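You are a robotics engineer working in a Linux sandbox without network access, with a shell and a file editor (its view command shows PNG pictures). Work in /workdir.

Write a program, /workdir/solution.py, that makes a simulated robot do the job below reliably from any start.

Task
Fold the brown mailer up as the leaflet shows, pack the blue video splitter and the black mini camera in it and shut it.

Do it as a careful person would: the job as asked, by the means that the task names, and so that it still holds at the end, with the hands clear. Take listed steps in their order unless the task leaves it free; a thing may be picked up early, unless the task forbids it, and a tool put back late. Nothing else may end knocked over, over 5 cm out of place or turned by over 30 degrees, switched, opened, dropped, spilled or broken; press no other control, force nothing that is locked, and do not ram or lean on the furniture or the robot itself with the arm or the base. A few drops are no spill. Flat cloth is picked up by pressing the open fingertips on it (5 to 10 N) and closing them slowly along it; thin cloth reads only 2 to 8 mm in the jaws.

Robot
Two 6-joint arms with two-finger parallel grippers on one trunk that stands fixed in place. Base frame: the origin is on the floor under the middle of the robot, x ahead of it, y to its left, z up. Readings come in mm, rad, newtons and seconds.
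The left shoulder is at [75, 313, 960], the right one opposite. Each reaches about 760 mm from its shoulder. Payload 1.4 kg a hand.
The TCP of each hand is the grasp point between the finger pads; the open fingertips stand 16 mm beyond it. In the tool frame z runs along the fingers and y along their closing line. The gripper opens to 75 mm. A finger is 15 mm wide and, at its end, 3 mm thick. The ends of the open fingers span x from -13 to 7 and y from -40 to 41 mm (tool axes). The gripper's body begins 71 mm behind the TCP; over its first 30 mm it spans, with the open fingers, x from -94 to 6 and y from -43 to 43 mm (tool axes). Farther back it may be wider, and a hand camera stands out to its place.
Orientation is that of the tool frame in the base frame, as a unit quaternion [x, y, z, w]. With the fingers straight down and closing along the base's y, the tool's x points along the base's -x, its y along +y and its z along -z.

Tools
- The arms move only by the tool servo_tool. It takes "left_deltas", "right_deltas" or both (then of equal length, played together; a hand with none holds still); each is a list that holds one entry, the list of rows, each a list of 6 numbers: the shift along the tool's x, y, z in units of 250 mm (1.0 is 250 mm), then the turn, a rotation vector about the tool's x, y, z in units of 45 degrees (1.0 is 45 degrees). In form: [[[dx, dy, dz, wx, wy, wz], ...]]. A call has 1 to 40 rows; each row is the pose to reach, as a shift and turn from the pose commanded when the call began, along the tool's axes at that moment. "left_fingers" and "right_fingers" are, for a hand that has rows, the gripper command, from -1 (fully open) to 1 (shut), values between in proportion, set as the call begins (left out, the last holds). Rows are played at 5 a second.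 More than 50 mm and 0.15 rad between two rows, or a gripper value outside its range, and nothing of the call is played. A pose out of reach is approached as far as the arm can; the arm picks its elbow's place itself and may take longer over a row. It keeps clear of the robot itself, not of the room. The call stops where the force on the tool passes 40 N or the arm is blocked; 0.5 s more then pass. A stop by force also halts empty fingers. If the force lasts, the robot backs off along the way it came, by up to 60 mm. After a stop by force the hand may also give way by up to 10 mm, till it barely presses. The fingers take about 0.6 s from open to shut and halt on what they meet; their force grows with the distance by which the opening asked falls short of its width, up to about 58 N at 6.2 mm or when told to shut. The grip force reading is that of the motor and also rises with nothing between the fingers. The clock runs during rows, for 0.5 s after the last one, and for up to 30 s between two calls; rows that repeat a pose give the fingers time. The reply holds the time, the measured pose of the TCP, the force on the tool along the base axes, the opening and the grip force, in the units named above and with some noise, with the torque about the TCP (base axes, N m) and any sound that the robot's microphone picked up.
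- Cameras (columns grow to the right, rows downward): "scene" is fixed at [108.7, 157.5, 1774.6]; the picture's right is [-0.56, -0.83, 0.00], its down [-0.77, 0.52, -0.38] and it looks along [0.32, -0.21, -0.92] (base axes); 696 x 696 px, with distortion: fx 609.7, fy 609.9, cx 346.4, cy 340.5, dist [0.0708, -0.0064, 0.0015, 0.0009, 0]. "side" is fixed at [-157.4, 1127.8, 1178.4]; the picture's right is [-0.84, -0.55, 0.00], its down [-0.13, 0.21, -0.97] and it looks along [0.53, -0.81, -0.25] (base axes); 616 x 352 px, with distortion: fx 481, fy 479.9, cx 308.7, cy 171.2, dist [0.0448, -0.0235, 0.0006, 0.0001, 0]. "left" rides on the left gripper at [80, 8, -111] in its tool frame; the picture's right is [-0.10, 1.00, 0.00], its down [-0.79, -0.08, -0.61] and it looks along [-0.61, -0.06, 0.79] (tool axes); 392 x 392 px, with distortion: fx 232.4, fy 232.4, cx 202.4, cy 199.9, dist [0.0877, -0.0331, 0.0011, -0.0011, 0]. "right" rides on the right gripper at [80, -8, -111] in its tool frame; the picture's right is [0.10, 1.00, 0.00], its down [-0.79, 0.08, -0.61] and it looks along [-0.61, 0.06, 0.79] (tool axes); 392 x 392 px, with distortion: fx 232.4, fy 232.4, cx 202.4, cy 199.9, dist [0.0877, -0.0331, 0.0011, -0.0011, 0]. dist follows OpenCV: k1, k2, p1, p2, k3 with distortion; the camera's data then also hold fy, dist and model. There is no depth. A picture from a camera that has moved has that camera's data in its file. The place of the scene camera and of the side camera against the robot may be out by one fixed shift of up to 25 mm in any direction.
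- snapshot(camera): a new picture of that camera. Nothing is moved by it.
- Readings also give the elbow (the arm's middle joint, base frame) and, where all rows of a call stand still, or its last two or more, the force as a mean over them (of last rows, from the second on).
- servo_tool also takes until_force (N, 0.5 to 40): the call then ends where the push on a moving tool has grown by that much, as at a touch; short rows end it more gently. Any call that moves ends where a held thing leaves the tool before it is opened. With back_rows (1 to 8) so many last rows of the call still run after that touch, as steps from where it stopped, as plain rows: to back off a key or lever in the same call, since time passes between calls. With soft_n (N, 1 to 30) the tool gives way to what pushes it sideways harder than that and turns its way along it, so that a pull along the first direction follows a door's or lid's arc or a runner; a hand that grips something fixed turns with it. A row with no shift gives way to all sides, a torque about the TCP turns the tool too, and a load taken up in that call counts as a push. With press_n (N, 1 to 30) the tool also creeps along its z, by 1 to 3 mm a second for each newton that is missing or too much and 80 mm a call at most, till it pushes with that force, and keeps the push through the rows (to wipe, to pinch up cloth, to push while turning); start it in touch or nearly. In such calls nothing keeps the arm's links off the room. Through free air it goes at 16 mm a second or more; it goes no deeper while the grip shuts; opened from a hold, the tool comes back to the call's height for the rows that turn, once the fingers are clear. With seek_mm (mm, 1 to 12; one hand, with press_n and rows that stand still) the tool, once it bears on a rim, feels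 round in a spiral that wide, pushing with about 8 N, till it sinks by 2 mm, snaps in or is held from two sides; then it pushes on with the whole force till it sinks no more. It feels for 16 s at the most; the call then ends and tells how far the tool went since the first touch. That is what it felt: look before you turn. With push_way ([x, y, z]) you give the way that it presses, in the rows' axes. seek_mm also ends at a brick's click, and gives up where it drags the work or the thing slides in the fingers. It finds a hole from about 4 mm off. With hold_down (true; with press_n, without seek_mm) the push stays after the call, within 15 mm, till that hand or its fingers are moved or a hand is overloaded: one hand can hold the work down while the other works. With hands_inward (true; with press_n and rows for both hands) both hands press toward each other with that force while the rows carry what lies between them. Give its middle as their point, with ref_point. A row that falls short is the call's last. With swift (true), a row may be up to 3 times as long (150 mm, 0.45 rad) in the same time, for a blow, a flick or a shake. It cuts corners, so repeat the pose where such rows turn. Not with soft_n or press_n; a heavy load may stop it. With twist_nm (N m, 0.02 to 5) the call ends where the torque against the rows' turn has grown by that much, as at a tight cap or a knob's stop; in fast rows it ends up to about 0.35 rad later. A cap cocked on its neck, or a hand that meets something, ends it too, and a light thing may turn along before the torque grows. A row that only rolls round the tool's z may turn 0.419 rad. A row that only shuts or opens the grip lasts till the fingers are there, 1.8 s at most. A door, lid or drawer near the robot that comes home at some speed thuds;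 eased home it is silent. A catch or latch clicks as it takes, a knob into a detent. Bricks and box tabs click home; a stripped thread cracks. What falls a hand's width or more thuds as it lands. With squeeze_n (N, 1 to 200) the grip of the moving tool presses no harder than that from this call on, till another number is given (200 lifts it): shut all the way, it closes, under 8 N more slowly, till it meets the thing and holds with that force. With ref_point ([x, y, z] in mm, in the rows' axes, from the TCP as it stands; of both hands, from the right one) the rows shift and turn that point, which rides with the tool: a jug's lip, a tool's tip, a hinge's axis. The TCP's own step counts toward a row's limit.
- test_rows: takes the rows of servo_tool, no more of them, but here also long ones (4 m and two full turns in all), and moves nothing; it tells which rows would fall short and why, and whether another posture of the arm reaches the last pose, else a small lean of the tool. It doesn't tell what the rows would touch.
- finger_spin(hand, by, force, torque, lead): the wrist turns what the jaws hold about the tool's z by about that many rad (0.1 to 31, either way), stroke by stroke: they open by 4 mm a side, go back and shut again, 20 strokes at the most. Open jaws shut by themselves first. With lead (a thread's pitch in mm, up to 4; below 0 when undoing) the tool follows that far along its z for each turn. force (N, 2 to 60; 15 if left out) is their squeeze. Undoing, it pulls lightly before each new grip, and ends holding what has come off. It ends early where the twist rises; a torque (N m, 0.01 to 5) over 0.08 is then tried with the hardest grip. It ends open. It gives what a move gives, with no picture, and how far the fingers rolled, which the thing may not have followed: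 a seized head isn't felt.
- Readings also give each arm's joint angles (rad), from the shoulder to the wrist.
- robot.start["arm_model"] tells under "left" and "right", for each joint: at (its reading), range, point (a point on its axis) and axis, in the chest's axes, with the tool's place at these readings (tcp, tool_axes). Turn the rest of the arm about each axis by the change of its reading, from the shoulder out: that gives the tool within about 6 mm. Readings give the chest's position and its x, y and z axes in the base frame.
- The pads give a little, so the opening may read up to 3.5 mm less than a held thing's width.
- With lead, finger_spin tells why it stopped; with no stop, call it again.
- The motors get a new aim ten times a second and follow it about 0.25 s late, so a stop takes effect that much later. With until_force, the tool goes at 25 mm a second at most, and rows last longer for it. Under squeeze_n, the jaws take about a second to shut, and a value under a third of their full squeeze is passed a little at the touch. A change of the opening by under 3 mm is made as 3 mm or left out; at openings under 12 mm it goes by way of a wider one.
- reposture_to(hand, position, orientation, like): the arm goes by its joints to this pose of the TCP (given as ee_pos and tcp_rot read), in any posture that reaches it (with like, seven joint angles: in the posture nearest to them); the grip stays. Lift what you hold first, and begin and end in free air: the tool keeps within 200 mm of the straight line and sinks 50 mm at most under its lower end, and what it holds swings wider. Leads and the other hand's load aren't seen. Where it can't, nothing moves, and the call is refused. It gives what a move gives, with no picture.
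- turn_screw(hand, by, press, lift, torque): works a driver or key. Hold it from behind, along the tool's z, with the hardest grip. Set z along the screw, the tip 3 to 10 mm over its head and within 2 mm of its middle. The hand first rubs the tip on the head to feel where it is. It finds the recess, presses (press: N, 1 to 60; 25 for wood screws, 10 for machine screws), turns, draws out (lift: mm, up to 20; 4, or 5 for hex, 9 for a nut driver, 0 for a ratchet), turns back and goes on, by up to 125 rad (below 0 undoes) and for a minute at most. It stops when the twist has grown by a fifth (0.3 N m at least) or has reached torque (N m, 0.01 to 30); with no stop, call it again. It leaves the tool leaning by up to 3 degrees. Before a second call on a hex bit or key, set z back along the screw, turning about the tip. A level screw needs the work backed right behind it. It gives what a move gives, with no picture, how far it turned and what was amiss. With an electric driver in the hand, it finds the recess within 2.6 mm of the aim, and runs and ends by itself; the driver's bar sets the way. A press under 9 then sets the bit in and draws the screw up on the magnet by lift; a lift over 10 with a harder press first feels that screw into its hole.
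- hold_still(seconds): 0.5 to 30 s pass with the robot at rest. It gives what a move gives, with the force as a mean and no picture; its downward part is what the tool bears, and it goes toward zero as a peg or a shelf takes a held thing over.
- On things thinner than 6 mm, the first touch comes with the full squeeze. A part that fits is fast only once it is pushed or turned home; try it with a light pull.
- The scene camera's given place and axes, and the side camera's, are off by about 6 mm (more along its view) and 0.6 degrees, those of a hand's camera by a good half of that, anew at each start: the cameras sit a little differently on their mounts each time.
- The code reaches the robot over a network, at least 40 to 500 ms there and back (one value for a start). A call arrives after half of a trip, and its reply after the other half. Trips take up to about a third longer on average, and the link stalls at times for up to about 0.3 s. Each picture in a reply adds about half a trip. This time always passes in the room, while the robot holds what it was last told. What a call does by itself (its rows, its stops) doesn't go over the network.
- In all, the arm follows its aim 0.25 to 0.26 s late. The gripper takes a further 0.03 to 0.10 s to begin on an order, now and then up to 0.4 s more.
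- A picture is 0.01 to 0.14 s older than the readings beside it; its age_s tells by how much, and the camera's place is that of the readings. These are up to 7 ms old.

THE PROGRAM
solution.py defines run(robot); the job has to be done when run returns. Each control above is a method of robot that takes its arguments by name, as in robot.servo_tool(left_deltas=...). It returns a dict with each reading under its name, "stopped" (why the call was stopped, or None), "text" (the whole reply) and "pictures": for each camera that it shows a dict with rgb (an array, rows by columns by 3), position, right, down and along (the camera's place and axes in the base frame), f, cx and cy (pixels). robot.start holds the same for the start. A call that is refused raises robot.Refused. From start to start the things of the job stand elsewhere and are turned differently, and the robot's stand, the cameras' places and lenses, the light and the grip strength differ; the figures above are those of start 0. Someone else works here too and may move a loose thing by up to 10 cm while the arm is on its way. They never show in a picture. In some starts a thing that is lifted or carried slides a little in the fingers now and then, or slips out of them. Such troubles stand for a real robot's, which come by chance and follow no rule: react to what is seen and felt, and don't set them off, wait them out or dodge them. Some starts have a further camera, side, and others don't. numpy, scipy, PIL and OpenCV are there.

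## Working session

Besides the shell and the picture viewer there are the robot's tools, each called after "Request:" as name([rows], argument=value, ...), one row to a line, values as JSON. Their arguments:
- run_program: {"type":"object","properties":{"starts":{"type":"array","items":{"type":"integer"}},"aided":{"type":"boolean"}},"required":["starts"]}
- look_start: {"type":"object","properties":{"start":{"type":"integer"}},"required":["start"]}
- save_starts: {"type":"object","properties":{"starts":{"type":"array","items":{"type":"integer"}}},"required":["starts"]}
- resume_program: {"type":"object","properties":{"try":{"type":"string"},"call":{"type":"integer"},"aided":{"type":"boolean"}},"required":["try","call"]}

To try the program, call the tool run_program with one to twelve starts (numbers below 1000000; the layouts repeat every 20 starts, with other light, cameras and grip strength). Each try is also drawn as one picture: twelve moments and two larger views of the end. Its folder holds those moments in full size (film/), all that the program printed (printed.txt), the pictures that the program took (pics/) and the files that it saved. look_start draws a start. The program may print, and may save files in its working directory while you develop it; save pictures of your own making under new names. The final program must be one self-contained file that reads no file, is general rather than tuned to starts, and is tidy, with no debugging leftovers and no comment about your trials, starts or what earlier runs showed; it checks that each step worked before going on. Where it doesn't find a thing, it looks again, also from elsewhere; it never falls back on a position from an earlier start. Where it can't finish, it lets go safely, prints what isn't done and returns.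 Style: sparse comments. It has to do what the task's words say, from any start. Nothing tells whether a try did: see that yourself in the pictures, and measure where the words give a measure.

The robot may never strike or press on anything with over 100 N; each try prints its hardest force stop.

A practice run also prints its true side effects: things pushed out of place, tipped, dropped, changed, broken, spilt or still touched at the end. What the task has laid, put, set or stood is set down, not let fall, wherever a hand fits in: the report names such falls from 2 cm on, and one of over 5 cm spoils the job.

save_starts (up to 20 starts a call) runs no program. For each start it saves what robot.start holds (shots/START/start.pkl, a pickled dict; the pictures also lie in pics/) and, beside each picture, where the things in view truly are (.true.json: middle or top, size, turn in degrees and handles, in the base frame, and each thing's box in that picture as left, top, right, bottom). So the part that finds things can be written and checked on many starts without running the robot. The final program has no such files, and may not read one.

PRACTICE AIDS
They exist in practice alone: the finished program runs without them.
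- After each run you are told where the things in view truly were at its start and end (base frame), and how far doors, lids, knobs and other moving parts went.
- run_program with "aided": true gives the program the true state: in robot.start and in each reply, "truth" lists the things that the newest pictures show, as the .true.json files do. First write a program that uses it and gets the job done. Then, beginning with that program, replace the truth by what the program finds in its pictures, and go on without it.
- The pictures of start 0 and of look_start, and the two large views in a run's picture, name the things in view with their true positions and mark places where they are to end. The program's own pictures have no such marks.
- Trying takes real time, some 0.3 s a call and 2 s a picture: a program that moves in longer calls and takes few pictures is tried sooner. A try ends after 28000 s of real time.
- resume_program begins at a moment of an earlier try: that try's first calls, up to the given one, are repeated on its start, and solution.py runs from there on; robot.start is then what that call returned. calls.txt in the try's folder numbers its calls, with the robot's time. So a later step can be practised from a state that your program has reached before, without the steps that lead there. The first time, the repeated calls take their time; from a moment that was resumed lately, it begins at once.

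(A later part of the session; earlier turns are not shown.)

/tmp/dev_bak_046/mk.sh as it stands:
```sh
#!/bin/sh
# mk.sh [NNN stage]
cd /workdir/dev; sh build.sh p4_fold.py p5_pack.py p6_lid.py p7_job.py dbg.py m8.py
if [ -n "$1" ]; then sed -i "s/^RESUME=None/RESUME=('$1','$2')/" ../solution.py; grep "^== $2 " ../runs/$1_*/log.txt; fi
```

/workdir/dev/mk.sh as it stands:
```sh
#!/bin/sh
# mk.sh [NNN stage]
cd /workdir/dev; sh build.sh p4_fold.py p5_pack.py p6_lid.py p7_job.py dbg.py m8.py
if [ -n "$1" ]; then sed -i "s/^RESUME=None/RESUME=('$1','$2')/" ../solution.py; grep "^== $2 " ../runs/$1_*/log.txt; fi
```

```bash
cd /workdir; cat dev/tweak.py; sh dev/mk.sh; wc -l solution.py; cp runs/054_start1012/solution.py dev/final_054.py; cat dev/sm.sh dev/lg.sh
```

```text
1674 solution.py
#!/bin/sh
# sm.sh run : short summary of each start
for d in /workdir/runs/$1*; do echo "--- $(basename $d)"; grep -E "^==|FAILED|UPSET|AGAIN|MEASURE|TEXT|BAD|SPOT" $d/log.txt | awk '
/^==/{printf "[%s %s] ",$2,$4; next}
/MEASURE/{n=NF; if (($(n-2)-$n)^2>49) printf "M(%s %s %s %s/%s) ",$2,$3,$4,$(n-2),$n; next}
/TEXT/{ if ($0~/limit/) printf "FORCE "; else if ($0~/blocked/) printf "BLOCK "; else if ($0~/left the tool/) printf "left "; else if ($0~/reach/) printf "reach "; else if ($0~/click/) printf "click "; else if ($0~/thud/) printf "THUD "; else printf "text "; next}
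/BAD/{printf "BAD(%s) ",$2; next}
/SPOT/{ if ($0~/ None [0t ]/) printf "none(%s) ",$2; next}
{printf "%s ",$1}'; echo; done
#!/bin/sh
# lg.sh run [from-regex]
cd /workdir/runs/$1*; sed -n "/${2:-.}/,\$p" log.txt | sed -E 's/ (lbe|lfe|liw|low|lwt|rbe|rfe|riw|row|rwt|bw|fw|lo|lt|li|ro|rt|ri|b)=(8[789]|9[0123])//g; s/; the commanded pose is now the measured one//' | cut -c1-190
```

Request:
run_program(starts=[1012,1032,1052,1072,1007,1027], aided=true)

```text
start 1012: the program ran to its end; ended at 480 s after 283 calls; force stops 1, the hardest at 40 N; side effects: none; picture: runs/055_start1012/film.png
truly, at the start (base frame, mm): brown mailer middle [328.0, 77.0, 741.0], turned -100.0 degrees; blue video splitter middle [557.0, -145.0, 750.0], turned 21.0 degrees; brown mailer inside top [332.0, 76.0, 743.0], turned -100.0 degrees; black mini camera middle [498.0, 303.0, 751.0], turned 96.0 degrees; folded work shorts middle [358.0, 578.0, 764.0], turned -89.0 degrees; folded work shorts middle [352.0, 570.0, 748.0], turned -91.0 degrees; top tool cabinet drawer middle [501.0, -600.0, 872.0], slid to 0.0 (shut 0.0, open 375.0); second tool cabinet drawer middle [501.0, -600.0, 779.0], slid to 0.0 (shut 0.0, open 375.0); brown mailer right inner wall middle [290.0, -136.0, 741.0], turned to 0.0 degrees (shut 90.0, open 0.0); brown mailer left inner wall middle [367.0, 290.0, 741.0], turned to 0.0 degrees (shut 90.0, open 0.0); brown mailer right wall top middle [297.0, -100.0, 741.0], turned to 0.0 degrees (shut 90.0, open 0.0); third tool cabinet drawer middle [501.0, -600.0, 685.0], slid to 0.0 (shut 0.0, open 375.0); brown mailer left wall top middle [360.0, 254.0, 741.0], turned to 0.0 degrees (shut 90.0, open 0.0); brown mailer left front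 ear middle [262.0, 222.0, 741.0], turned to -0.0 degrees (shut 90.0, open 0.0); brown mailer right outer wall middle [303.0, -63.0, 741.0], turned to -0.0 degrees (shut 90.0, open 0.0); brown mailer left outer wall middle [354.0, 217.0, 741.0], turned to -0.0 degrees (shut 90.0, open 0.0)
truly, at the end (base frame, mm): brown mailer middle [379.0, 79.0, 741.0], turned -82.0 degrees; blue video splitter middle [400.0, 60.0, 753.0], turned 98.0 degrees; brown mailer inside top [383.0, 80.0, 743.0], turned -82.0 degrees; black mini camera middle [389.0, 140.0, 754.0], turned -83.0 degrees; folded work shorts middle [358.0, 578.0, 764.0], turned -89.0 degrees; folded work shorts middle [352.0, 570.0, 748.0], turned -91.0 degrees; top tool cabinet drawer middle [501.0, -600.0, 872.0], slid to 0.0 (shut 0.0, open 375.0); brown mailer left lid wing middle [417.0, 208.0, 867.0], turned to 0.7 degrees (shut 90.0, open 0.0); brown mailer left wall top middle [364.0, 183.0, 810.0], turned to 89.1 degrees (shut 90.0, open 0.0); brown mailer left front ear middle [332.0, 179.0, 774.0], turned to 89.5 degrees (shut 90.0, open 0.0); second tool cabinet drawer middle [501.0, -600.0, 779.0], slid to 0.0 (shut 0.0, open 375.0); brown mailer left outer wall middle [364.0, 187.0, 776.0], turned to 89.6 degrees (shut 90.0, open 0.0); brown mailer left inner wall middle [365.0, 179.0, 776.0], turned to 90.3 degrees (shut 90.0, open 0.0); brown mailer left back ear middle [396.0, 187.0, 774.0], turned to 89.5 degrees (shut 90.0, open 0.0)
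truly, parts that move: top tool cabinet drawer slides from 0 (shut) to 375 (open) mm: 0 at the start, 0 to 0 on the way, 0 at the end; second tool cabinet drawer slides from 0 (shut) to 375 (open) mm: 0 at the start, 0 to 0 on the way, 0 at the end; brown mailer right inner wall turns from 90 (shut) to 0 (open) degrees: 0 at the start, 0 to 110.8 on the way, 89.2 at the end; brown mailer left inner wall turns from 90 (shut) to 0 (open) degrees: 0 at the start, 0 to 108.7 on the way, 90.3 at the end; brown mailer right wall top turns from 90 (shut) to 0 (open) degrees: 0 at the start, 0 to 98.1 on the way, 90 at the end; third tool cabinet drawer slides from 0 (shut) to 375 (open) mm: 0 at the start, 0 to 0 on the way, 0 at the end; brown mailer left wall top turns from 90 (shut) to 0 (open) degrees: 0 at the start, 0 to 97.9 on the way, 89.1 at the end; brown mailer left front ear turns from 90 (shut) to 0 (open) degrees: -0 at the start, -78.3 to 172 on the way, 89.5 at the end
Stopped at: fold the wings. Not done: fold the wings, fold the flap, tuck the wings in, shut the lid

start 1032: the program ran to its end; ended at 731 s after 367 calls; force stops 0; side effects: none; picture: runs/055_start1032/film.png
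truly, at the start (base frame, mm): brown mailer middle [329.0, 77.0, 741.0], turned -100.0 degrees; blue video splitter middle [557.0, -145.0, 750.0], turned 21.0 degrees; brown mailer inside top [332.0, 76.0, 743.0], turned -100.0 degrees; black mini camera middle [498.0, 303.0, 751.0], turned 96.0 degrees; top tool cabinet drawer middle [501.0, -600.0, 872.0], slid to 0.0 (shut 0.0, open 375.0); folded work shorts middle [358.0, 578.0, 764.0], turned -89.0 degrees; folded work shorts middle [352.0, 569.0, 748.0], turned -91.0 degrees; second tool cabinet drawer middle [501.0, -600.0, 779.0], slid to 0.0 (shut 0.0, open 375.0); brown mailer right inner wall middle [290.0, -136.0, 741.0], turned to 0.0 degrees (shut 90.0, open 0.0); brown mailer left inner wall middle [367.0, 290.0, 741.0], turned to 0.0 degrees (shut 90.0, open 0.0); brown mailer right wall top middle [297.0, -100.0, 741.0], turned to 0.0 degrees (shut 90.0, open 0.0); third tool cabinet drawer middle [501.0, -600.0, 685.0], slid to 0.0 (shut 0.0, open 375.0); brown mailer left front ear middle [262.0, 222.0, 741.0], turned to -0.0 degrees (shut 90.0, open 0.0); brown mailer left wall top middle [360.0, 254.0, 741.0], turned to 0.0 degrees (shut 90.0, open 0.0); brown mailer right outer wall middle [303.0, -63.0, 741.0], turned to -0.0 degrees (shut 90.0, open 0.0); brown mailer left outer wall middle [354.0, 217.0, 741.0], turned to -0.0 degrees (shut 90.0, open 0.0)
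truly, at the end (base frame, mm): brown mailer middle [365.0, 101.0, 741.0], turned -87.0 degrees; blue video splitter middle [382.0, 79.0, 753.0], turned 93.0 degrees; brown mailer inside top [369.0, 101.0, 743.0], turned -87.0 degrees; black mini camera middle [378.0, 161.0, 754.0], turned 2.0 degrees; folded work shorts middle [358.0, 578.0, 764.0], turned -89.0 degrees; folded work shorts middle [352.0, 569.0, 748.0], turned -91.0 degrees; top tool cabinet drawer middle [501.0, -600.0, 872.0], slid to 0.0 (shut 0.0, open 375.0); brown mailer left wall top middle [359.0, 206.0, 810.0], turned to 88.3 degrees (shut 90.0, open 0.0); brown mailer left front ear middle [326.0, 205.0, 774.0], turned to 89.5 degrees (shut 90.0, open 0.0); brown mailer left outer wall middle [359.0, 210.0, 776.0], turned to 89.6 degrees (shut 90.0, open 0.0); brown mailer left inner wall middle [359.0, 202.0, 776.0], turned to 91.1 degrees (shut 90.0, open 0.0); brown mailer left lid wing middle [361.0, 199.0, 782.0], turned to 89.1 degrees (shut 90.0, open 0.0); second tool cabinet drawer middle [501.0, -600.0, 779.0], slid to 0.0 (shut 0.0, open 375.0); brown mailer left back ear middle [391.0, 208.0, 774.0], turned to 89.5 degrees (shut 90.0, open 0.0)
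truly, parts that move: top tool cabinet drawer slides from 0 (shut) to 375 (open) mm: 0 at the start, 0 to 0 on the way, 0 at the end; second tool cabinet drawer slides from 0 (shut) to 375 (open) mm: 0 at the start, 0 to 0 on the way, 0 at the end; brown mailer right inner wall turns from 90 (shut) to 0 (open) degrees: 0 at the start, 0 to 108.1 on the way, 90.2 at the end; brown mailer left inner wall turns from 90 (shut) to 0 (open) degrees: 0 at the start, 0 to 104.8 on the way, 91.1 at the end; brown mailer right wall top turns from 90 (shut) to 0 (open) degrees: 0 at the start, 0 to 98 on the way, 90.1 at the end; third tool cabinet drawer slides from 0 (shut) to 375 (open) mm: 0 at the start, 0 to 0 on the way, 0 at the end; brown mailer left front ear turns from 90 (shut) to 0 (open) degrees: -0 at the start, -77.9 to 172 on the way, 89.5 at the end; brown mailer left wall top turns from 90 (shut) to 0 (open) degrees: 0 at the start, 0 to 98 on the way, 88.3 at the end
The mailer is packed and shut.

start 1052: the program ran to its end; ended at 653 s after 360 calls; force stops 0; side effects: none; picture: runs/055_start1052/film.png
truly, at the start (base frame, mm): brown mailer middle [329.0, 77.0, 741.0], turned -100.0 degrees; blue video splitter middle [557.0, -145.0, 750.0], turned 21.0 degrees; brown mailer inside top [332.0, 76.0, 743.0], turned -100.0 degrees; black mini camera middle [498.0, 303.0, 751.0], turned 96.0 degrees; folded work shorts middle [358.0, 578.0, 764.0], turned -89.0 degrees; folded work shorts middle [352.0, 569.0, 748.0], turned -91.0 degrees; top tool cabinet drawer middle [501.0, -600.0, 872.0], slid to 0.0 (shut 0.0, open 375.0); second tool cabinet drawer middle [501.0, -600.0, 779.0], slid to 0.0 (shut 0.0, open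 375.0); brown mailer right inner wall middle [290.0, -136.0, 741.0], turned to 0.0 degrees (shut 90.0, open 0.0); brown mailer left inner wall middle [367.0, 290.0, 741.0], turned to 0.0 degrees (shut 90.0, open 0.0); third tool cabinet drawer middle [501.0, -600.0, 685.0], slid to 0.0 (shut 0.0, open 375.0); brown mailer right wall top middle [297.0, -100.0, 741.0], turned to 0.0 degrees (shut 90.0, open 0.0); brown mailer left wall top middle [360.0, 254.0, 741.0], turned to 0.0 degrees (shut 90.0, open 0.0); brown mailer left front ear middle [262.0, 222.0, 741.0], turned to -0.0 degrees (shut 90.0, open 0.0); brown mailer right outer wall middle [303.0, -63.0, 741.0], turned to -0.0 degrees (shut 90.0, open 0.0); brown mailer left outer wall middle [354.0, 217.0, 741.0], turned to -0.0 degrees (shut 90.0, open 0.0)
truly, at the end (base frame, mm): brown mailer middle [374.0, 101.0, 741.0], turned -88.0 degrees; blue video splitter middle [394.0, 80.0, 753.0], turned 91.0 degrees; brown mailer inside top [378.0, 101.0, 743.0], turned -88.0 degrees; black mini camera middle [389.0, 157.0, 754.0], turned 91.0 degrees; folded work shorts middle [358.0, 578.0, 764.0], turned -89.0 degrees; folded work shorts middle [352.0, 569.0, 748.0], turned -91.0 degrees; top tool cabinet drawer middle [501.0, -600.0, 872.0], slid to 0.0 (shut 0.0, open 375.0); brown mailer left wall top middle [371.0, 206.0, 810.0], turned to 87.5 degrees (shut 90.0, open 0.0); brown mailer left front ear middle [338.0, 205.0, 774.0], turned to 89.5 degrees (shut 90.0, open 0.0); brown mailer left outer wall middle [371.0, 209.0, 776.0], turned to 89.6 degrees (shut 90.0, open 0.0); brown mailer left inner wall middle [371.0, 202.0, 776.0], turned to 91.9 degrees (shut 90.0, open 0.0); brown mailer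 left lid wing middle [372.0, 198.0, 782.0], turned to 89.1 degrees (shut 90.0, open 0.0); second tool cabinet drawer middle [501.0, -600.0, 779.0], slid to 0.0 (shut 0.0, open 375.0); brown mailer left back ear middle [403.0, 207.0, 774.0], turned to 89.5 degrees (shut 90.0, open 0.0)
truly, parts that move: top tool cabinet drawer slides from 0 (shut) to 375 (open) mm: 0 at the start, 0 to 0 on the way, 0 at the end; second tool cabinet drawer slides from 0 (shut) to 375 (open) mm: 0 at the start, 0 to 0 on the way, 0 at the end; brown mailer right inner wall turns from 90 (shut) to 0 (open) degrees: 0 at the start, 0 to 111.1 on the way, 91.2 at the end; brown mailer left inner wall turns from 90 (shut) to 0 (open) degrees: 0 at the start, 0 to 105.7 on the way, 91.9 at the end; third tool cabinet drawer slides from 0 (shut) to 375 (open) mm: 0 at the start, 0 to 0 on the way, 0 at the end; brown mailer right wall top turns from 90 (shut) to 0 (open) degrees: 0 at the start, 0 to 97.8 on the way, 89.1 at the end; brown mailer left wall top turns from 90 (shut) to 0 (open) degrees: 0 at the start, 0 to 97.8 on the way, 87.5 at the end; brown mailer left front ear turns from 90 (shut) to 0 (open) degrees: -0 at the start, -77.8 to 172 on the way, 89.5 at the end
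The mailer is packed and shut.

start 1072: the program ran to its end; ended at 471 s after 283 calls; force stops 1, the hardest at 40 N; side effects: none; picture: runs/055_start1072/film.png
truly, at the start (base frame, mm): brown mailer middle [329.0, 77.0, 741.0], turned -100.0 degrees; blue video splitter middle [557.0, -145.0, 750.0], turned 21.0 degrees; brown mailer inside top [332.0, 76.0, 743.0], turned -100.0 degrees; black mini camera middle [498.0, 303.0, 751.0], turned 96.0 degrees; folded work shorts middle [358.0, 578.0, 764.0], turned -89.0 degrees; folded work shorts middle [352.0, 569.0, 748.0], turned -91.0 degrees; top tool cabinet drawer middle [501.0, -600.0, 872.0], slid to 0.0 (shut 0.0, open 375.0); second tool cabinet drawer middle [501.0, -600.0, 779.0], slid to 0.0 (shut 0.0, open 375.0); brown mailer right inner wall middle [290.0, -136.0, 741.0], turned to 0.0 degrees (shut 90.0, open 0.0); brown mailer left inner wall middle [367.0, 290.0, 741.0], turned to 0.0 degrees (shut 90.0, open 0.0); third tool cabinet drawer middle [501.0, -600.0, 685.0], slid to 0.0 (shut 0.0, open 375.0); brown mailer right wall top middle [297.0, -100.0, 741.0], turned to 0.0 degrees (shut 90.0, open 0.0); brown mailer left wall top middle [360.0, 254.0, 741.0], turned to 0.0 degrees (shut 90.0, open 0.0); brown mailer left front ear middle [262.0, 222.0, 741.0], turned to -0.0 degrees (shut 90.0, open 0.0); brown mailer right outer wall middle [303.0, -63.0, 741.0], turned to -0.0 degrees (shut 90.0, open 0.0); brown mailer left outer wall middle [354.0, 217.0, 741.0], turned to -0.0 degrees (shut 90.0, open 0.0)
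truly, at the end (base frame, mm): brown mailer middle [427.0, 110.0, 741.0], turned -105.0 degrees; blue video splitter middle [441.0, 87.0, 753.0], turned 74.0 degrees; brown mailer inside top [430.0, 108.0, 743.0], turned -105.0 degrees; black mini camera middle [458.0, 162.0, 754.0], turned -107.0 degrees; folded work shorts middle [358.0, 578.0, 764.0], turned -89.0 degrees; folded work shorts middle [352.0, 569.0, 748.0], turned -91.0 degrees; top tool cabinet drawer middle [501.0, -600.0, 872.0], slid to 0.0 (shut 0.0, open 375.0); second tool cabinet drawer middle [501.0, -600.0, 779.0], slid to 0.0 (shut 0.0, open 375.0); brown mailer left front ear middle [423.0, 220.0, 775.0], turned to 89.5 degrees (shut 90.0, open 0.0); brown mailer left wall top middle [455.0, 211.0, 810.0], turned to 89.4 degrees (shut 90.0, open 0.0); brown mailer left outer wall middle [455.0, 214.0, 776.0], turned to 89.6 degrees (shut 90.0, open 0.0); brown mailer left inner wall middle [454.0, 207.0, 776.0], turned to 89.9 degrees (shut 90.0, open 0.0); brown mailer left lid wing middle [519.0, 211.0, 867.0], turned to -1.2 degrees (shut 90.0, open 0.0)
truly, parts that move: top tool cabinet drawer slides from 0 (shut) to 375 (open) mm: 0 at the start, 0 to 0 on the way, 0 at the end; second tool cabinet drawer slides from 0 (shut) to 375 (open) mm: 0 at the start, 0 to 0 on the way, 0 at the end; brown mailer right inner wall turns from 90 (shut) to 0 (open) degrees: 0 at the start, 0 to 108.7 on the way, 88.8 at the end; brown mailer left inner wall turns from 90 (shut) to 0 (open) degrees: 0 at the start, 0 to 108.9 on the way, 89.9 at the end; third tool cabinet drawer slides from 0 (shut) to 375 (open) mm: 0 at the start, 0 to 0 on the way, 0 at the end; brown mailer right wall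 top turns from 90 (shut) to 0 (open) degrees: 0 at the start, 0 to 98.3 on the way, 90.6 at the end; brown mailer left wall top turns from 90 (shut) to 0 (open) degrees: 0 at the start, 0 to 90.8 on the way, 89.4 at the end; brown mailer left front ear turns from 90 (shut) to 0 (open) degrees: -0 at the start, -78.3 to 172 on the way, 89.5 at the end
Stopped at: fold the wings. Not done: fold the wings, fold the flap, tuck the wings in, shut the lid

start 1007: the program ran to its end; ended at 653 s after 365 calls; force stops 1, the hardest at 40 N; side effects: none; picture: runs/055_start1007/film.png
truly, at the start (base frame, mm): brown mailer middle [297.0, 14.0, 741.0], turned -108.0 degrees; blue video splitter middle [528.0, -193.0, 750.0], turned 146.0 degrees; brown mailer inside top [301.0, 13.0, 743.0], turned -108.0 degrees; black mini camera middle [570.0, 252.0, 751.0], turned -87.0 degrees; folded work shorts middle [358.0, 528.0, 764.0], turned -89.0 degrees; folded work shorts middle [352.0, 519.0, 748.0], turned -91.0 degrees; top tool cabinet drawer middle [501.0, -650.0, 872.0], slid to 0.0 (shut 0.0, open 375.0); brown mailer right inner wall middle [231.0, -192.0, 741.0], turned to 0.0 degrees (shut 90.0, open 0.0); second tool cabinet drawer middle [501.0, -650.0, 779.0], slid to 0.0 (shut 0.0, open 375.0); brown mailer right wall top middle [242.0, -157.0, 741.0], turned to 0.0 degrees (shut 90.0, open 0.0); brown mailer left inner wall middle [363.0, 220.0, 741.0], turned to 0.0 degrees (shut 90.0, open 0.0); brown mailer right back ear middle [344.0, -139.0, 741.0], turned to 0.0 degrees (shut 90.0, open 0.0); brown mailer right outer wall middle [254.0, -122.0, 741.0], turned to -0.0 degrees (shut 90.0, open 0.0); brown mailer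 right lid wing middle [436.0, -159.0, 741.0], turned to 0.0 degrees (shut 90.0, open 0.0); third tool cabinet drawer middle [501.0, -650.0, 685.0], slid to 0.0 (shut 0.0, open 375.0); brown mailer left wall top middle [352.0, 185.0, 741.0], turned to 0.0 degrees (shut 90.0, open 0.0)
truly, at the end (base frame, mm): brown mailer middle [368.0, 64.0, 741.0], turned -90.0 degrees; blue video splitter middle [387.0, 40.0, 753.0], turned -89.0 degrees; brown mailer inside top [372.0, 64.0, 743.0], turned -90.0 degrees; black mini camera middle [382.0, 123.0, 754.0], turned 178.0 degrees; folded work shorts middle [358.0, 528.0, 764.0], turned -89.0 degrees; folded work shorts middle [352.0, 519.0, 748.0], turned -91.0 degrees; top tool cabinet drawer middle [501.0, -650.0, 872.0], slid to 0.0 (shut 0.0, open 375.0); brown mailer left wall top middle [368.0, 169.0, 810.0], turned to 88.2 degrees (shut 90.0, open 0.0); brown mailer left front ear middle [335.0, 169.0, 774.0], turned to 89.5 degrees (shut 90.0, open 0.0); brown mailer left outer wall middle [368.0, 173.0, 776.0], turned to 89.6 degrees (shut 90.0, open 0.0); second tool cabinet drawer middle [501.0, -650.0, 779.0], slid to 0.0 (shut 0.0, open 375.0); brown mailer left inner wall middle [368.0, 165.0, 776.0], turned to 91.2 degrees (shut 90.0, open 0.0); brown mailer left lid wing middle [369.0, 161.0, 782.0], turned to 89.1 degrees (shut 90.0, open 0.0); brown mailer left back ear middle [400.0, 169.0, 774.0], turned to 89.5 degrees (shut 90.0, open 0.0)
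truly, parts that move: top tool cabinet drawer slides from 0 (shut) to 375 (open) mm: 0 at the start, 0 to 0 on the way, 0 at the end; brown mailer right inner wall turns from 90 (shut) to 0 (open) degrees: 0 at the start, 0 to 107.1 on the way, 89.3 at the end; second tool cabinet drawer slides from 0 (shut) to 375 (open) mm: 0 at the start, 0 to 0 on the way, 0 at the end; brown mailer right wall top turns from 90 (shut) to 0 (open) degrees: 0 at the start, 0 to 97.9 on the way, 91.1 at the end; brown mailer left inner wall turns from 90 (shut) to 0 (open) degrees: 0 at the start, 0 to 111.1 on the way, 91.2 at the end; brown mailer right back ear turns from 90 (shut) to 0 (open) degrees: 0 at the start, 0 to 172 on the way, 89.5 at the end; brown mailer right outer wall turns from 90 (shut) to 0 (open) degrees: -0 at the start, -0.1 to 90.4 on the way, 89.6 at the end; brown mailer right lid wing turns from 90 (shut) to 0 (open) degrees: 0 at the start, -2 to 109.8 on the way, 88.1 at the end
The mailer is packed and shut.

start 1027: the program ran to its end; ended at 578 s after 351 calls; force stops 0; side effects: none; picture: runs/055_start1027/film.png
truly, at the start (base frame, mm): brown mailer middle [297.0, 14.0, 741.0], turned -108.0 degrees; blue video splitter middle [528.0, -193.0, 750.0], turned 146.0 degrees; brown mailer inside top [301.0, 13.0, 743.0], turned -108.0 degrees; black mini camera middle [570.0, 252.0, 751.0], turned -87.0 degrees; brown mailer right back ear middle [344.0, -139.0, 741.0], turned to 0.0 degrees (shut 90.0, open 0.0); brown mailer right lid wing middle [436.0, -159.0, 741.0], turned to 0.0 degrees (shut 90.0, open 0.0); brown mailer right outer wall middle [254.0, -122.0, 741.0], turned to -0.0 degrees (shut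 90.0, open 0.0); brown mailer right wall top middle [242.0, -157.0, 741.0], turned to 0.0 degrees (shut 90.0, open 0.0); brown mailer right inner wall middle [231.0, -192.0, 741.0], turned to 0.0 degrees (shut 90.0, open 0.0); brown mailer back wall middle [386.0, -14.0, 741.0], turned to -0.0 degrees (shut 90.0, open 0.0); folded work shorts middle [358.0, 528.0, 764.0], turned -89.0 degrees; brown mailer lid middle [473.0, -42.0, 741.0], turned to -0.0 degrees (shut 90.0, open 0.0); folded work shorts middle [352.0, 519.0, 748.0], turned -91.0 degrees; brown mailer right front ear middle [170.0, -83.0, 741.0], turned to -0.0 degrees (shut 90.0, open 0.0); brown mailer tuck flap middle [556.0, -69.0, 741.0], turned to -0.0 degrees (shut 90.0, open 0.0); brown mailer front wall middle [209.0, 42.0, 741.0], turned to 0.0 degrees (shut 90.0, open 0.0)
truly, at the end (base frame, mm): brown mailer middle [364.0, 60.0, 741.0], turned -91.0 degrees; blue video splitter middle [380.0, 35.0, 753.0], turned -90.0 degrees; brown mailer inside top [368.0, 60.0, 743.0], turned -91.0 degrees; black mini camera middle [381.0, 119.0, 754.0], turned -93.0 degrees; folded work shorts middle [358.0, 528.0, 764.0], turned -89.0 degrees; folded work shorts middle [352.0, 519.0, 748.0], turned -91.0 degrees; top tool cabinet drawer middle [501.0, -650.0, 872.0], slid to 0.0 (shut 0.0, open 375.0); brown mailer left wall top middle [366.0, 166.0, 810.0], turned to 87.8 degrees (shut 90.0, open 0.0); brown mailer left front ear middle [333.0, 166.0, 774.0], turned to 89.5 degrees (shut 90.0, open 0.0); brown mailer left outer wall middle [366.0, 169.0, 776.0], turned to 89.6 degrees (shut 90.0, open 0.0); second tool cabinet drawer middle [501.0, -650.0, 779.0], slid to 0.0 (shut 0.0, open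 375.0); brown mailer left inner wall middle [366.0, 162.0, 776.0], turned to 91.6 degrees (shut 90.0, open 0.0); brown mailer left lid wing middle [367.0, 158.0, 782.0], turned to 89.1 degrees (shut 90.0, open 0.0); brown mailer left back ear middle [398.0, 165.0, 774.0], turned to 89.5 degrees (shut 90.0, open 0.0)
truly, parts that move: brown mailer right back ear turns from 90 (shut) to 0 (open) degrees: 0 at the start, 0 to 172 on the way, 89.5 at the end; brown mailer right lid wing turns from 90 (shut) to 0 (open) degrees: 0 at the start, -2.9 to 105.1 on the way, 88.1 at the end; brown mailer right outer wall turns from 90 (shut) to 0 (open) degrees: -0 at the start, -0.3 to 90.4 on the way, 89.6 at the end; brown mailer right wall top turns from 90 (shut) to 0 (open) degrees: 0 at the start, 0 to 98 on the way, 89.7 at the end; brown mailer right inner wall turns from 90 (shut) to 0 (open) degrees: 0 at the start, 0 to 110.4 on the way, 90.6 at the end; brown mailer back wall turns from 90 (shut) to 0 (open) degrees: -0 at the start, -0.1 to 91.1 on the way, 91 at the end; brown mailer lid turns from 90 (shut) to 0 (open) degrees: -0 at the start, -18.2 to 91.3 on the way, 91.3 at the end; brown mailer right front ear turns from 90 (shut) to 0 (open) degrees: -0 at the start, -77.6 to 172 on the way, 89.5 at the end
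The mailer is packed and shut.
```

```bash
cd /workdir; sh dev/sm.sh 055; sh dev/lg.sh 055_start1012 '^== camera'; echo; sh dev/lg.sh 055_start1072 '^== camera' | head -60
```

```text
--- 055_start1007
[survey 0] [clearC 12] [clearS 17] AGAIN [earR 33] [earL 49] FORCE UPSET AGAIN [square 73] [front 110] [fears 123] [hold 153] [sides 178] M(left left outer 25/nan) click M(right right outer 23/nan) click [splitter 236] none(scene) [backS 256] [camera 256] none(scene) [backC 276] [wings 276] [flap 299] [tuckw 315] AGAIN [shut 336] AGAIN M(scene lid 88 88/nan) [end 365] 
--- 055_start1012
[survey 0] [clearC 12] [clearS 17] [earR 18] [earL 34] [square 49] [front 86] [fears 99] [hold 129] [sides 154] M(left left outer 24/nan) FORCE click M(right right outer 24/nan) click [splitter 207] none(scene) [backS 227] [camera 227] none(scene) UPSET AGAIN [backC 253] [wings 253] UPSET AGAIN UPSET AGAIN FAILED [fail 278] UPSET [end 283] 
--- 055_start1027
[survey 0] [clearC 12] [clearS 17] AGAIN [earR 33] [earL 49] [square 65] [front 102] [fears 115] [hold 145] [sides 170] M(left left outer 24/nan) click M(right right outer 24/nan) click [splitter 222] none(scene) [backS 242] [camera 242] none(scene) [backC 262] [wings 262] [flap 285] [tuckw 301] AGAIN [shut 322] AGAIN M(scene lid 88 88/nan) [end 351] 
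--- 055_start1032
[survey 0] [clearC 12] [clearS 17] [earR 18] [earL 34] [square 49] [front 86] [fears 99] [hold 129] [sides 154] M(left left outer 24/nan) click M(right right outer 23/nan) click [splitter 206] none(scene) [backS 226] [camera 226] none(scene) [backC 246] [wings 246] [flap 269] [tuckw 285] AGAIN [shut 306] AGAIN M(scene lid 77 77/nan) AGAIN M(scene lid 77 77/nan) AGAIN M(scene lid 79 79/nan) AGAIN M(scene lid 77 77/nan) AGAIN M(scene lid 87 87/nan) [end 367] 
--- 055_start1052
[survey 0] [clearC 12] [clearS 17] [earR 18] [earL 34] [square 49] [front 86] [fears 99] [hold 129] [sides 154] M(left left outer 24/nan) click M(right right outer 24/nan) click [splitter 206] none(scene) [backS 226] [camera 226] none(scene) none(scene) [backC 259] AGAIN [wings 271] M(right right wing 60/52) [flap 294] [tuckw 310] AGAIN [shut 331] AGAIN M(scene lid 88 88/nan) [end 360] 
--- 055_start1072
[survey 0] [clearC 12] [clearS 17] [earR 18] [earL 34] [square 49] [front 86] [fears 99] [hold 129] [sides 154] M(left left outer 23/nan) FORCE click M(right right outer 24/nan) click [splitter 207] none(scene) [backS 227] [camera 227] none(scene) UPSET AGAIN [backC 253] [wings 253] UPSET AGAIN UPSET AGAIN FAILED [fail 278] UPSET [end 283] 
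== camera call 227 wall 760
  SPOT scene the mini camera boxed None 0.90 0.90 0.89 0.84 true [('498,303,751', 96.0, 0)] local None
  SPOT scene the mini camera  508,297,3 0.90 0.89 0.88 0.82 true [('498,303,751', 96.0, 0)] local -197,101,0
  GRIP cost,az,pitch,roll,jaws 18,273,5,0,75
unpark:1 #230 385s L -99,-157,243 e3,1,-2 F-2,-3,-3 w74/0 l=-0 @397,102,-89
route:11 #231 392s L -190,100,67 e-1,-2,0 F1,-3,0 w74/0 l=-2 @419,111,-101 tilt 1
  SPOT left the mini camera  512,298,5 0.92 0.92 0.92 0.90 true [('498,303,751', 96.0, 0)] local -198,104,0
pick:21 #234 396s L -195,102,-0 e1,-2,-2 F-1,-0,1 w74/0 l=-1 @425,112,-105
pick:22 #235 398s L -196,105,-1 e0,0,-3 F0,-1,1 w39/58 l=-1 @427,113,-105
pick:27 #236 399s L -189,104,66 e1,-1,-1 F-0,0,-2 w39/58 l=-2 @427,113,-105
route:11 #237 406s L -65,-36,109 e-2,-4,-5 F1,1,0 w39/58 l=-2 @427,113,-105
  see left OK 201 216 pose 438.4,109.4,-105.9 moved 29.9,10.5,-16.3 f=90
  UPSET ('left', 'right')
back_off:6 #240 410s L -35,-80,109 e-1,-0,-0 F-0,0,-0 w39/58 l=-2 @427,113,-105
back_off:7 #241 411s L -33,-90,139 e-0,1,2 F-0,3,-1 w39/58 l=-2 @427,113,-105
back_off:8 #242 412s L -33,-89,142 e0,2,2 F-1,-2,-2 w39/58 l=-2 @427,113,-105
  AGAIN camera
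route:11 #243 413s L -64,-30,114 e-1,2,-0 F-0,-2,-0 w39/58 l=-2 @427,113,-105
  see left OK 195 216 pose 438.0,109.4,-105.7 moved -0.4,-0.0,0.2 f=90
put:7 #246 415s L -63,-25,109 e0,3,2 F0,1,1 w39/58 l=-2 @427,113,-105
put:9 #247 418s L -63,15,9 e0,-3,-1 F-0,-4,6 w39/58 l=-2 @427,113,-105
put:12 #248 420s L -63,19,14 e0,3,1 F0,3,-2 w50/0 l=-1 @427,113,-105
put:13 #249 422s L -64,-36,128 e-0,2,3 F-1,1,-1 w50/0 l=-1 @427,113,-105
  SPOT left the mini camera boxed 469,155,79 0.77 0.74 true [('459,165,754', -105.0, 0)] local -52,18,0
route:11 #252 428s L -36,-203,249 e0,2,4 F0,0,-2 w75/0 l=-1 @427,113,-105
park:6 #253 430s L -284,-325,244 e-2,1,-1 F0,-0,-0 w75/0 @427,113,-105
== backC call 253 wall 831
== wings call 253 wall 831
unpark:1 #254 432s L -32,-204,244 e4,1,-1 F-1,-3,-3 w75/0 l=-1 @427,113,-105
route:11 #255 437s L -212,159,167 e-38,96,-18 F-0,4,1 w50/0 l=-1 @427,113,-105
  see left OK 127 142 pose 441.7,107.7,-105.3 moved 3.6,-1.7,0.4 f=90
crease_win:5 #258 441s L -159,164,143 e-26,103,1 F1,-4,0 w50/0 l=-1 @427,113,-105
crease_win:6 #259 443s L -159,164,138 e-26,103,-3 F0,2,-0 w0/41 l=-1 @427,113,-105
crease_win:6 #260 444s L -159,162,131 e-26,100,-10 F-1,2,-1 w40/0 l=-1 @427,113,-105
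  UPSET ('left', 'right')
back_off:6 #261 446s L -159,165,137 e-0,3,6 F-1,-1,-1 w48/0 l=-1 @427,113,-105
back_off:7 #262 446s L -183,166,178 e-6,14,24 F1,-1,-1 w48/0 l=-1 @427,113,-105
back_off:8 #263 448s L -183,165,182 e-7,13,28 F0,-2,-0 w48/0 l=-1 @427,113,-105
  AGAIN wings
route:11 #264 449s L -212,161,196 e-38,98,10 F1,-3,0 w51/0 l=-1 @427,113,-105
  see left OK 94 98 pose 438.9,109.0,-105.0 moved -2.7,1.2,0.4 f=91
crease_win:5 #267 453s L -157,154,100 e-24,93,-42 F1,-1,-1 w51/0 l=-1 @427,113,-105
crease_win:6 #268 455s L -156,153,93 e-23,91,-49 F-1,-0,-2 w0/44 l=-1 @427,113,-105
crease_win:6 #269 457s L -156,153,93 e-23,91,-49 F0,-1,-0 w40/0 l=-1 @427,113,-105
  UPSET ('left', 'right')
back_off:6 #270 458s L -152,140,68 e4,-13,-25 F4,-9,0 w48/0 l=3 llw=3 @423,113,-103
back_off:7 #271 459s L -175,145,71 e-1,0,-45 F-1,1,-0 w48/0 l=2 @423,113,-103
back_off:8 #272 460s L -178,156,113 e-4,11,-27 F-1,4,-1 w48/0 l=2 @423,113,-103
  AGAIN wings
route:11 #273 462s L -209,156,149 e-35,93,-36 F-0,3,-0 w51/0 l=2 @423,113,-103
  see left OK 114 127 pose 439.1,109.2,-103.9 moved 0.1,0.2,1.0 f=91
crease_win:5 #276 466s L -164,174,162 e-31,112,21 F-1,5,1 w51/0 l=2 @423,113,-103
crease_win:6 #277 468s L -162,172,156 e-29,111,15 F-1,2,0 w0/44 l=2 @423,113,-103
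crease_win:6 #278 469s L -161,171,152 e-28,109,11 F1,-3,-1 w40/0 l=2 @423,113,-103
FAILED
== fail call 278 wall 873
  UPSET ('left', 'right')
back_off:6 #279 471s L -163,173,176 e-2,3,24 F3,-6,-1 w48/0 l=2 @423,113,-103
back_off:7 #280 472s L -186,169,185 e-7,9,11 F-1,4,0 w48/0 l=2 @423,113,-103
back_off:8 #281 473s L -186,170,187 e-7,10,13 F-2,4,1 w48/0 l=2 @423,113,-103
route:11 #282 477s L -43,-206,250 e-1,-1,5 F-0,1,1 w75/0 l=1 @379,79,-82
park:6 #283 480s L -293,-321,245 e-0,-2,0 F2,-1,-1 w75/0 @379,79,-82
== end call 283 wall 886

== camera call 227 wall 736
  SPOT scene the mini camera boxed None 0.91 0.90 0.90 true [('498,303,751', 96.0, 0)] local None
  SPOT scene the mini camera  509,295,3 0.92 0.91 0.88 true [('498,303,751', 96.0, 0)] local -201,98,0
  GRIP cost,az,pitch,roll,jaws 16,273,5,0,75
unpark:1 #230 379s L -100,-160,244 e4,-0,-1 F-1,-4,-2 w75/0 l=0 @397,99,-89
route:11 #231 385s L -192,98,68 e1,-1,1 F1,-5,0 w75/0 l=-2 @418,106,-101 tilt 2
  SPOT left the mini camera  513,297,5 0.94 0.90 0.89 0.87 true [('498,303,751', 96.0, 0)] local -203,103,0
pick:21 #234 389s L -199,100,0 e1,-3,-2 F1,-2,2 w75/0 l=-2 @418,106,-101 tilt 6
pick:22 #235 391s L -199,101,0 e1,-2,-2 F0,-1,2 w39/56 l=-1 @426,109,-105
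pick:27 #236 393s L -192,103,65 e3,-0,-1 F0,0,-2 w39/56 l=-1 @427,109,-105
route:11 #237 400s L -64,-35,112 e0,-2,-3 F-0,1,1 w39/56 l=-1 @427,109,-105
  see left OK 203 221 pose 438.5,104.2,-105.9 moved 29.5,9.5,-15.6 f=90
  UPSET ('left', 'right')
back_off:6 #240 403s L -36,-77,112 e-0,0,0 F0,-0,-0 w39/56 l=-1 @427,109,-105
back_off:7 #241 404s L -35,-87,140 e-1,1,1 F-1,0,-2 w39/56 l=-1 @427,109,-105
back_off:8 #242 405s L -35,-87,141 e-0,1,1 F-1,1,-2 w39/56 l=-1 @427,109,-105
  AGAIN camera
route:11 #243 407s L -64,-31,115 e-0,2,0 F0,-3,-1 w39/56 l=-1 @427,109,-105
  see left OK 210 226 pose 438.4,104.1,-105.8 moved -0.2,-0.1,0.2 f=90
put:7 #246 409s L -65,-27,108 e-1,1,1 F0,-1,1 w39/56 l=-1 @427,109,-105
put:9 #247 412s L -66,14,10 e-1,-4,-1 F-0,-3,3 w39/56 l=-1 @427,109,-105
put:12 #248 413s L -67,18,15 e-2,1,0 F0,2,-1 w50/0 l=-1 @427,110,-105
put:13 #249 415s L -65,-36,129 e-0,2,3 F0,1,-1 w50/0 l=-1 @427,110,-105
  SPOT left the mini camera boxed 469,155,73 0.90 0.90 0.72 0.42 true [('458,162,754', -107.0, 0)] local -57,15,0
route:11 #252 421s L -41,-206,247 e-0,1,2 F0,1,-2 w75/0 l=-1 @427,110,-105
park:6 #253 423s L -288,-328,244 e-1,1,-1 F3,-1,0 w75/0 @427,110,-105
== backC call 253 wall 802
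== wings call 253 wall 802
unpark:1 #254 425s L -39,-204,245 e2,3,0 F-1,-4,-2 w75/0 l=-1 @427,110,-105
route:11 #255 430s L -215,163,176 e-41,100,-10 F-0,4,0 w50/0 l=-1 @427,110,-105
  see left OK 84 99 pose 440.1,104.5,-105.8 moved 1.8,0.4,-0.1 f=90
crease_win:5 #258 434s L -161,164,139 e-28,103,-3 F-1,3,-1 w50/0 l=-1 @427,110,-105
crease_win:6 #259 436s L -159,164,138 e-26,103,-4 F-1,2,0 w0/44 l=-1 @427,110,-105
crease_win:6 #260 437s L -160,164,136 e-27,103,-6 F-1,1,-0 w40/0 l=-1 @427,110,-105
  UPSET ('left', 'right')
back_off:6 #261 438s L -160,167,149 e-1,3,14 F2,-4,1 w48/0 l=-1 @427,110,-105
back_off:7 #262 439s L -182,168,178 e-5,15,20 F1,-1,-0 w48/0 l=-1 @427,110,-105
back_off:8 #263 440s L -182,167,180 e-5,13,23 F1,-2,0 w48/0 l=-1 @427,110,-105
  AGAIN wings
route:11 #264 442s L -211,161,189 e-38,98,4 F0,-3,1 w51/0 l=-1 @427,110,-105
  see left OK 69 79 pose 437.0,105.5,-105.0 moved -3.1,1.1,0.9 f=90
crease_win:5 #267 446s L -163,175,151 e-30,113,9 F-0,-2,1 w51/0 l=-1 @427,110,-105
crease_win:6 #268 448s L -162,173,149 e-29,112,7 F0,-0,0 w0/39 l=-1 @427,110,-105
crease_win:6 #269 449s L -160,170,134 e-27,108,-7 F-1,2,-1 w40/0 l=-1 @427,110,-105
  UPSET ('left', 'right')
back_off:6 #270 450s L -160,167,126 e0,-2,-9 F0,2,-2 w48/0 l=-1 @427,110,-105
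back_off:7 #271 451s L -183,173,171 e-5,13,14 F1,-2,0 w48/0 l=-1 @427,110,-105
back_off:8 #272 452s L -182,172,175 e-4,12,18 F0,-2,1 w48/0 l=-1 @427,110,-105
  AGAIN wings
route:11 #273 454s L -211,161,163 e-37,98,-23 F0,2,-3 w51/0 l=-1 @427,110,-105
  see left OK 80 92 pose 436.1,105.7,-105.1 moved -0.9,0.1,-0.1 f=90
crease_win:5 #276 458s L -160,167,130 e-27,106,-12 F-1,2,-2 w51/0 l=-1 @427,110,-105
crease_win:6 #277 460s L -161,172,142 e-28,110,1 F-1,1,0 w0/44 l=-1 @427,110,-105
crease_win:6 #278 461s L -160,169,132 e-27,107,-10 F-1,3,-1 w40/0 l=-1 @427,110,-105
FAILED
== fail call 278 wall 841
  UPSET ('left', 'right')
back_off:6 #279 462s L -160,168,127 e-0,-1,-5 F-1,2,0 w48/0 l=-1 @427,110,-105
back_off:7 #280 464s L -183,175,179 e-6,15,25 F1,-2,1 w48/0 l=-1 @427,110,-105
back_off:8 #281 464s L -182,172,174 e-5,12,20 F-0,-4,0 w48/0 l=-1 @427,110,-105
```

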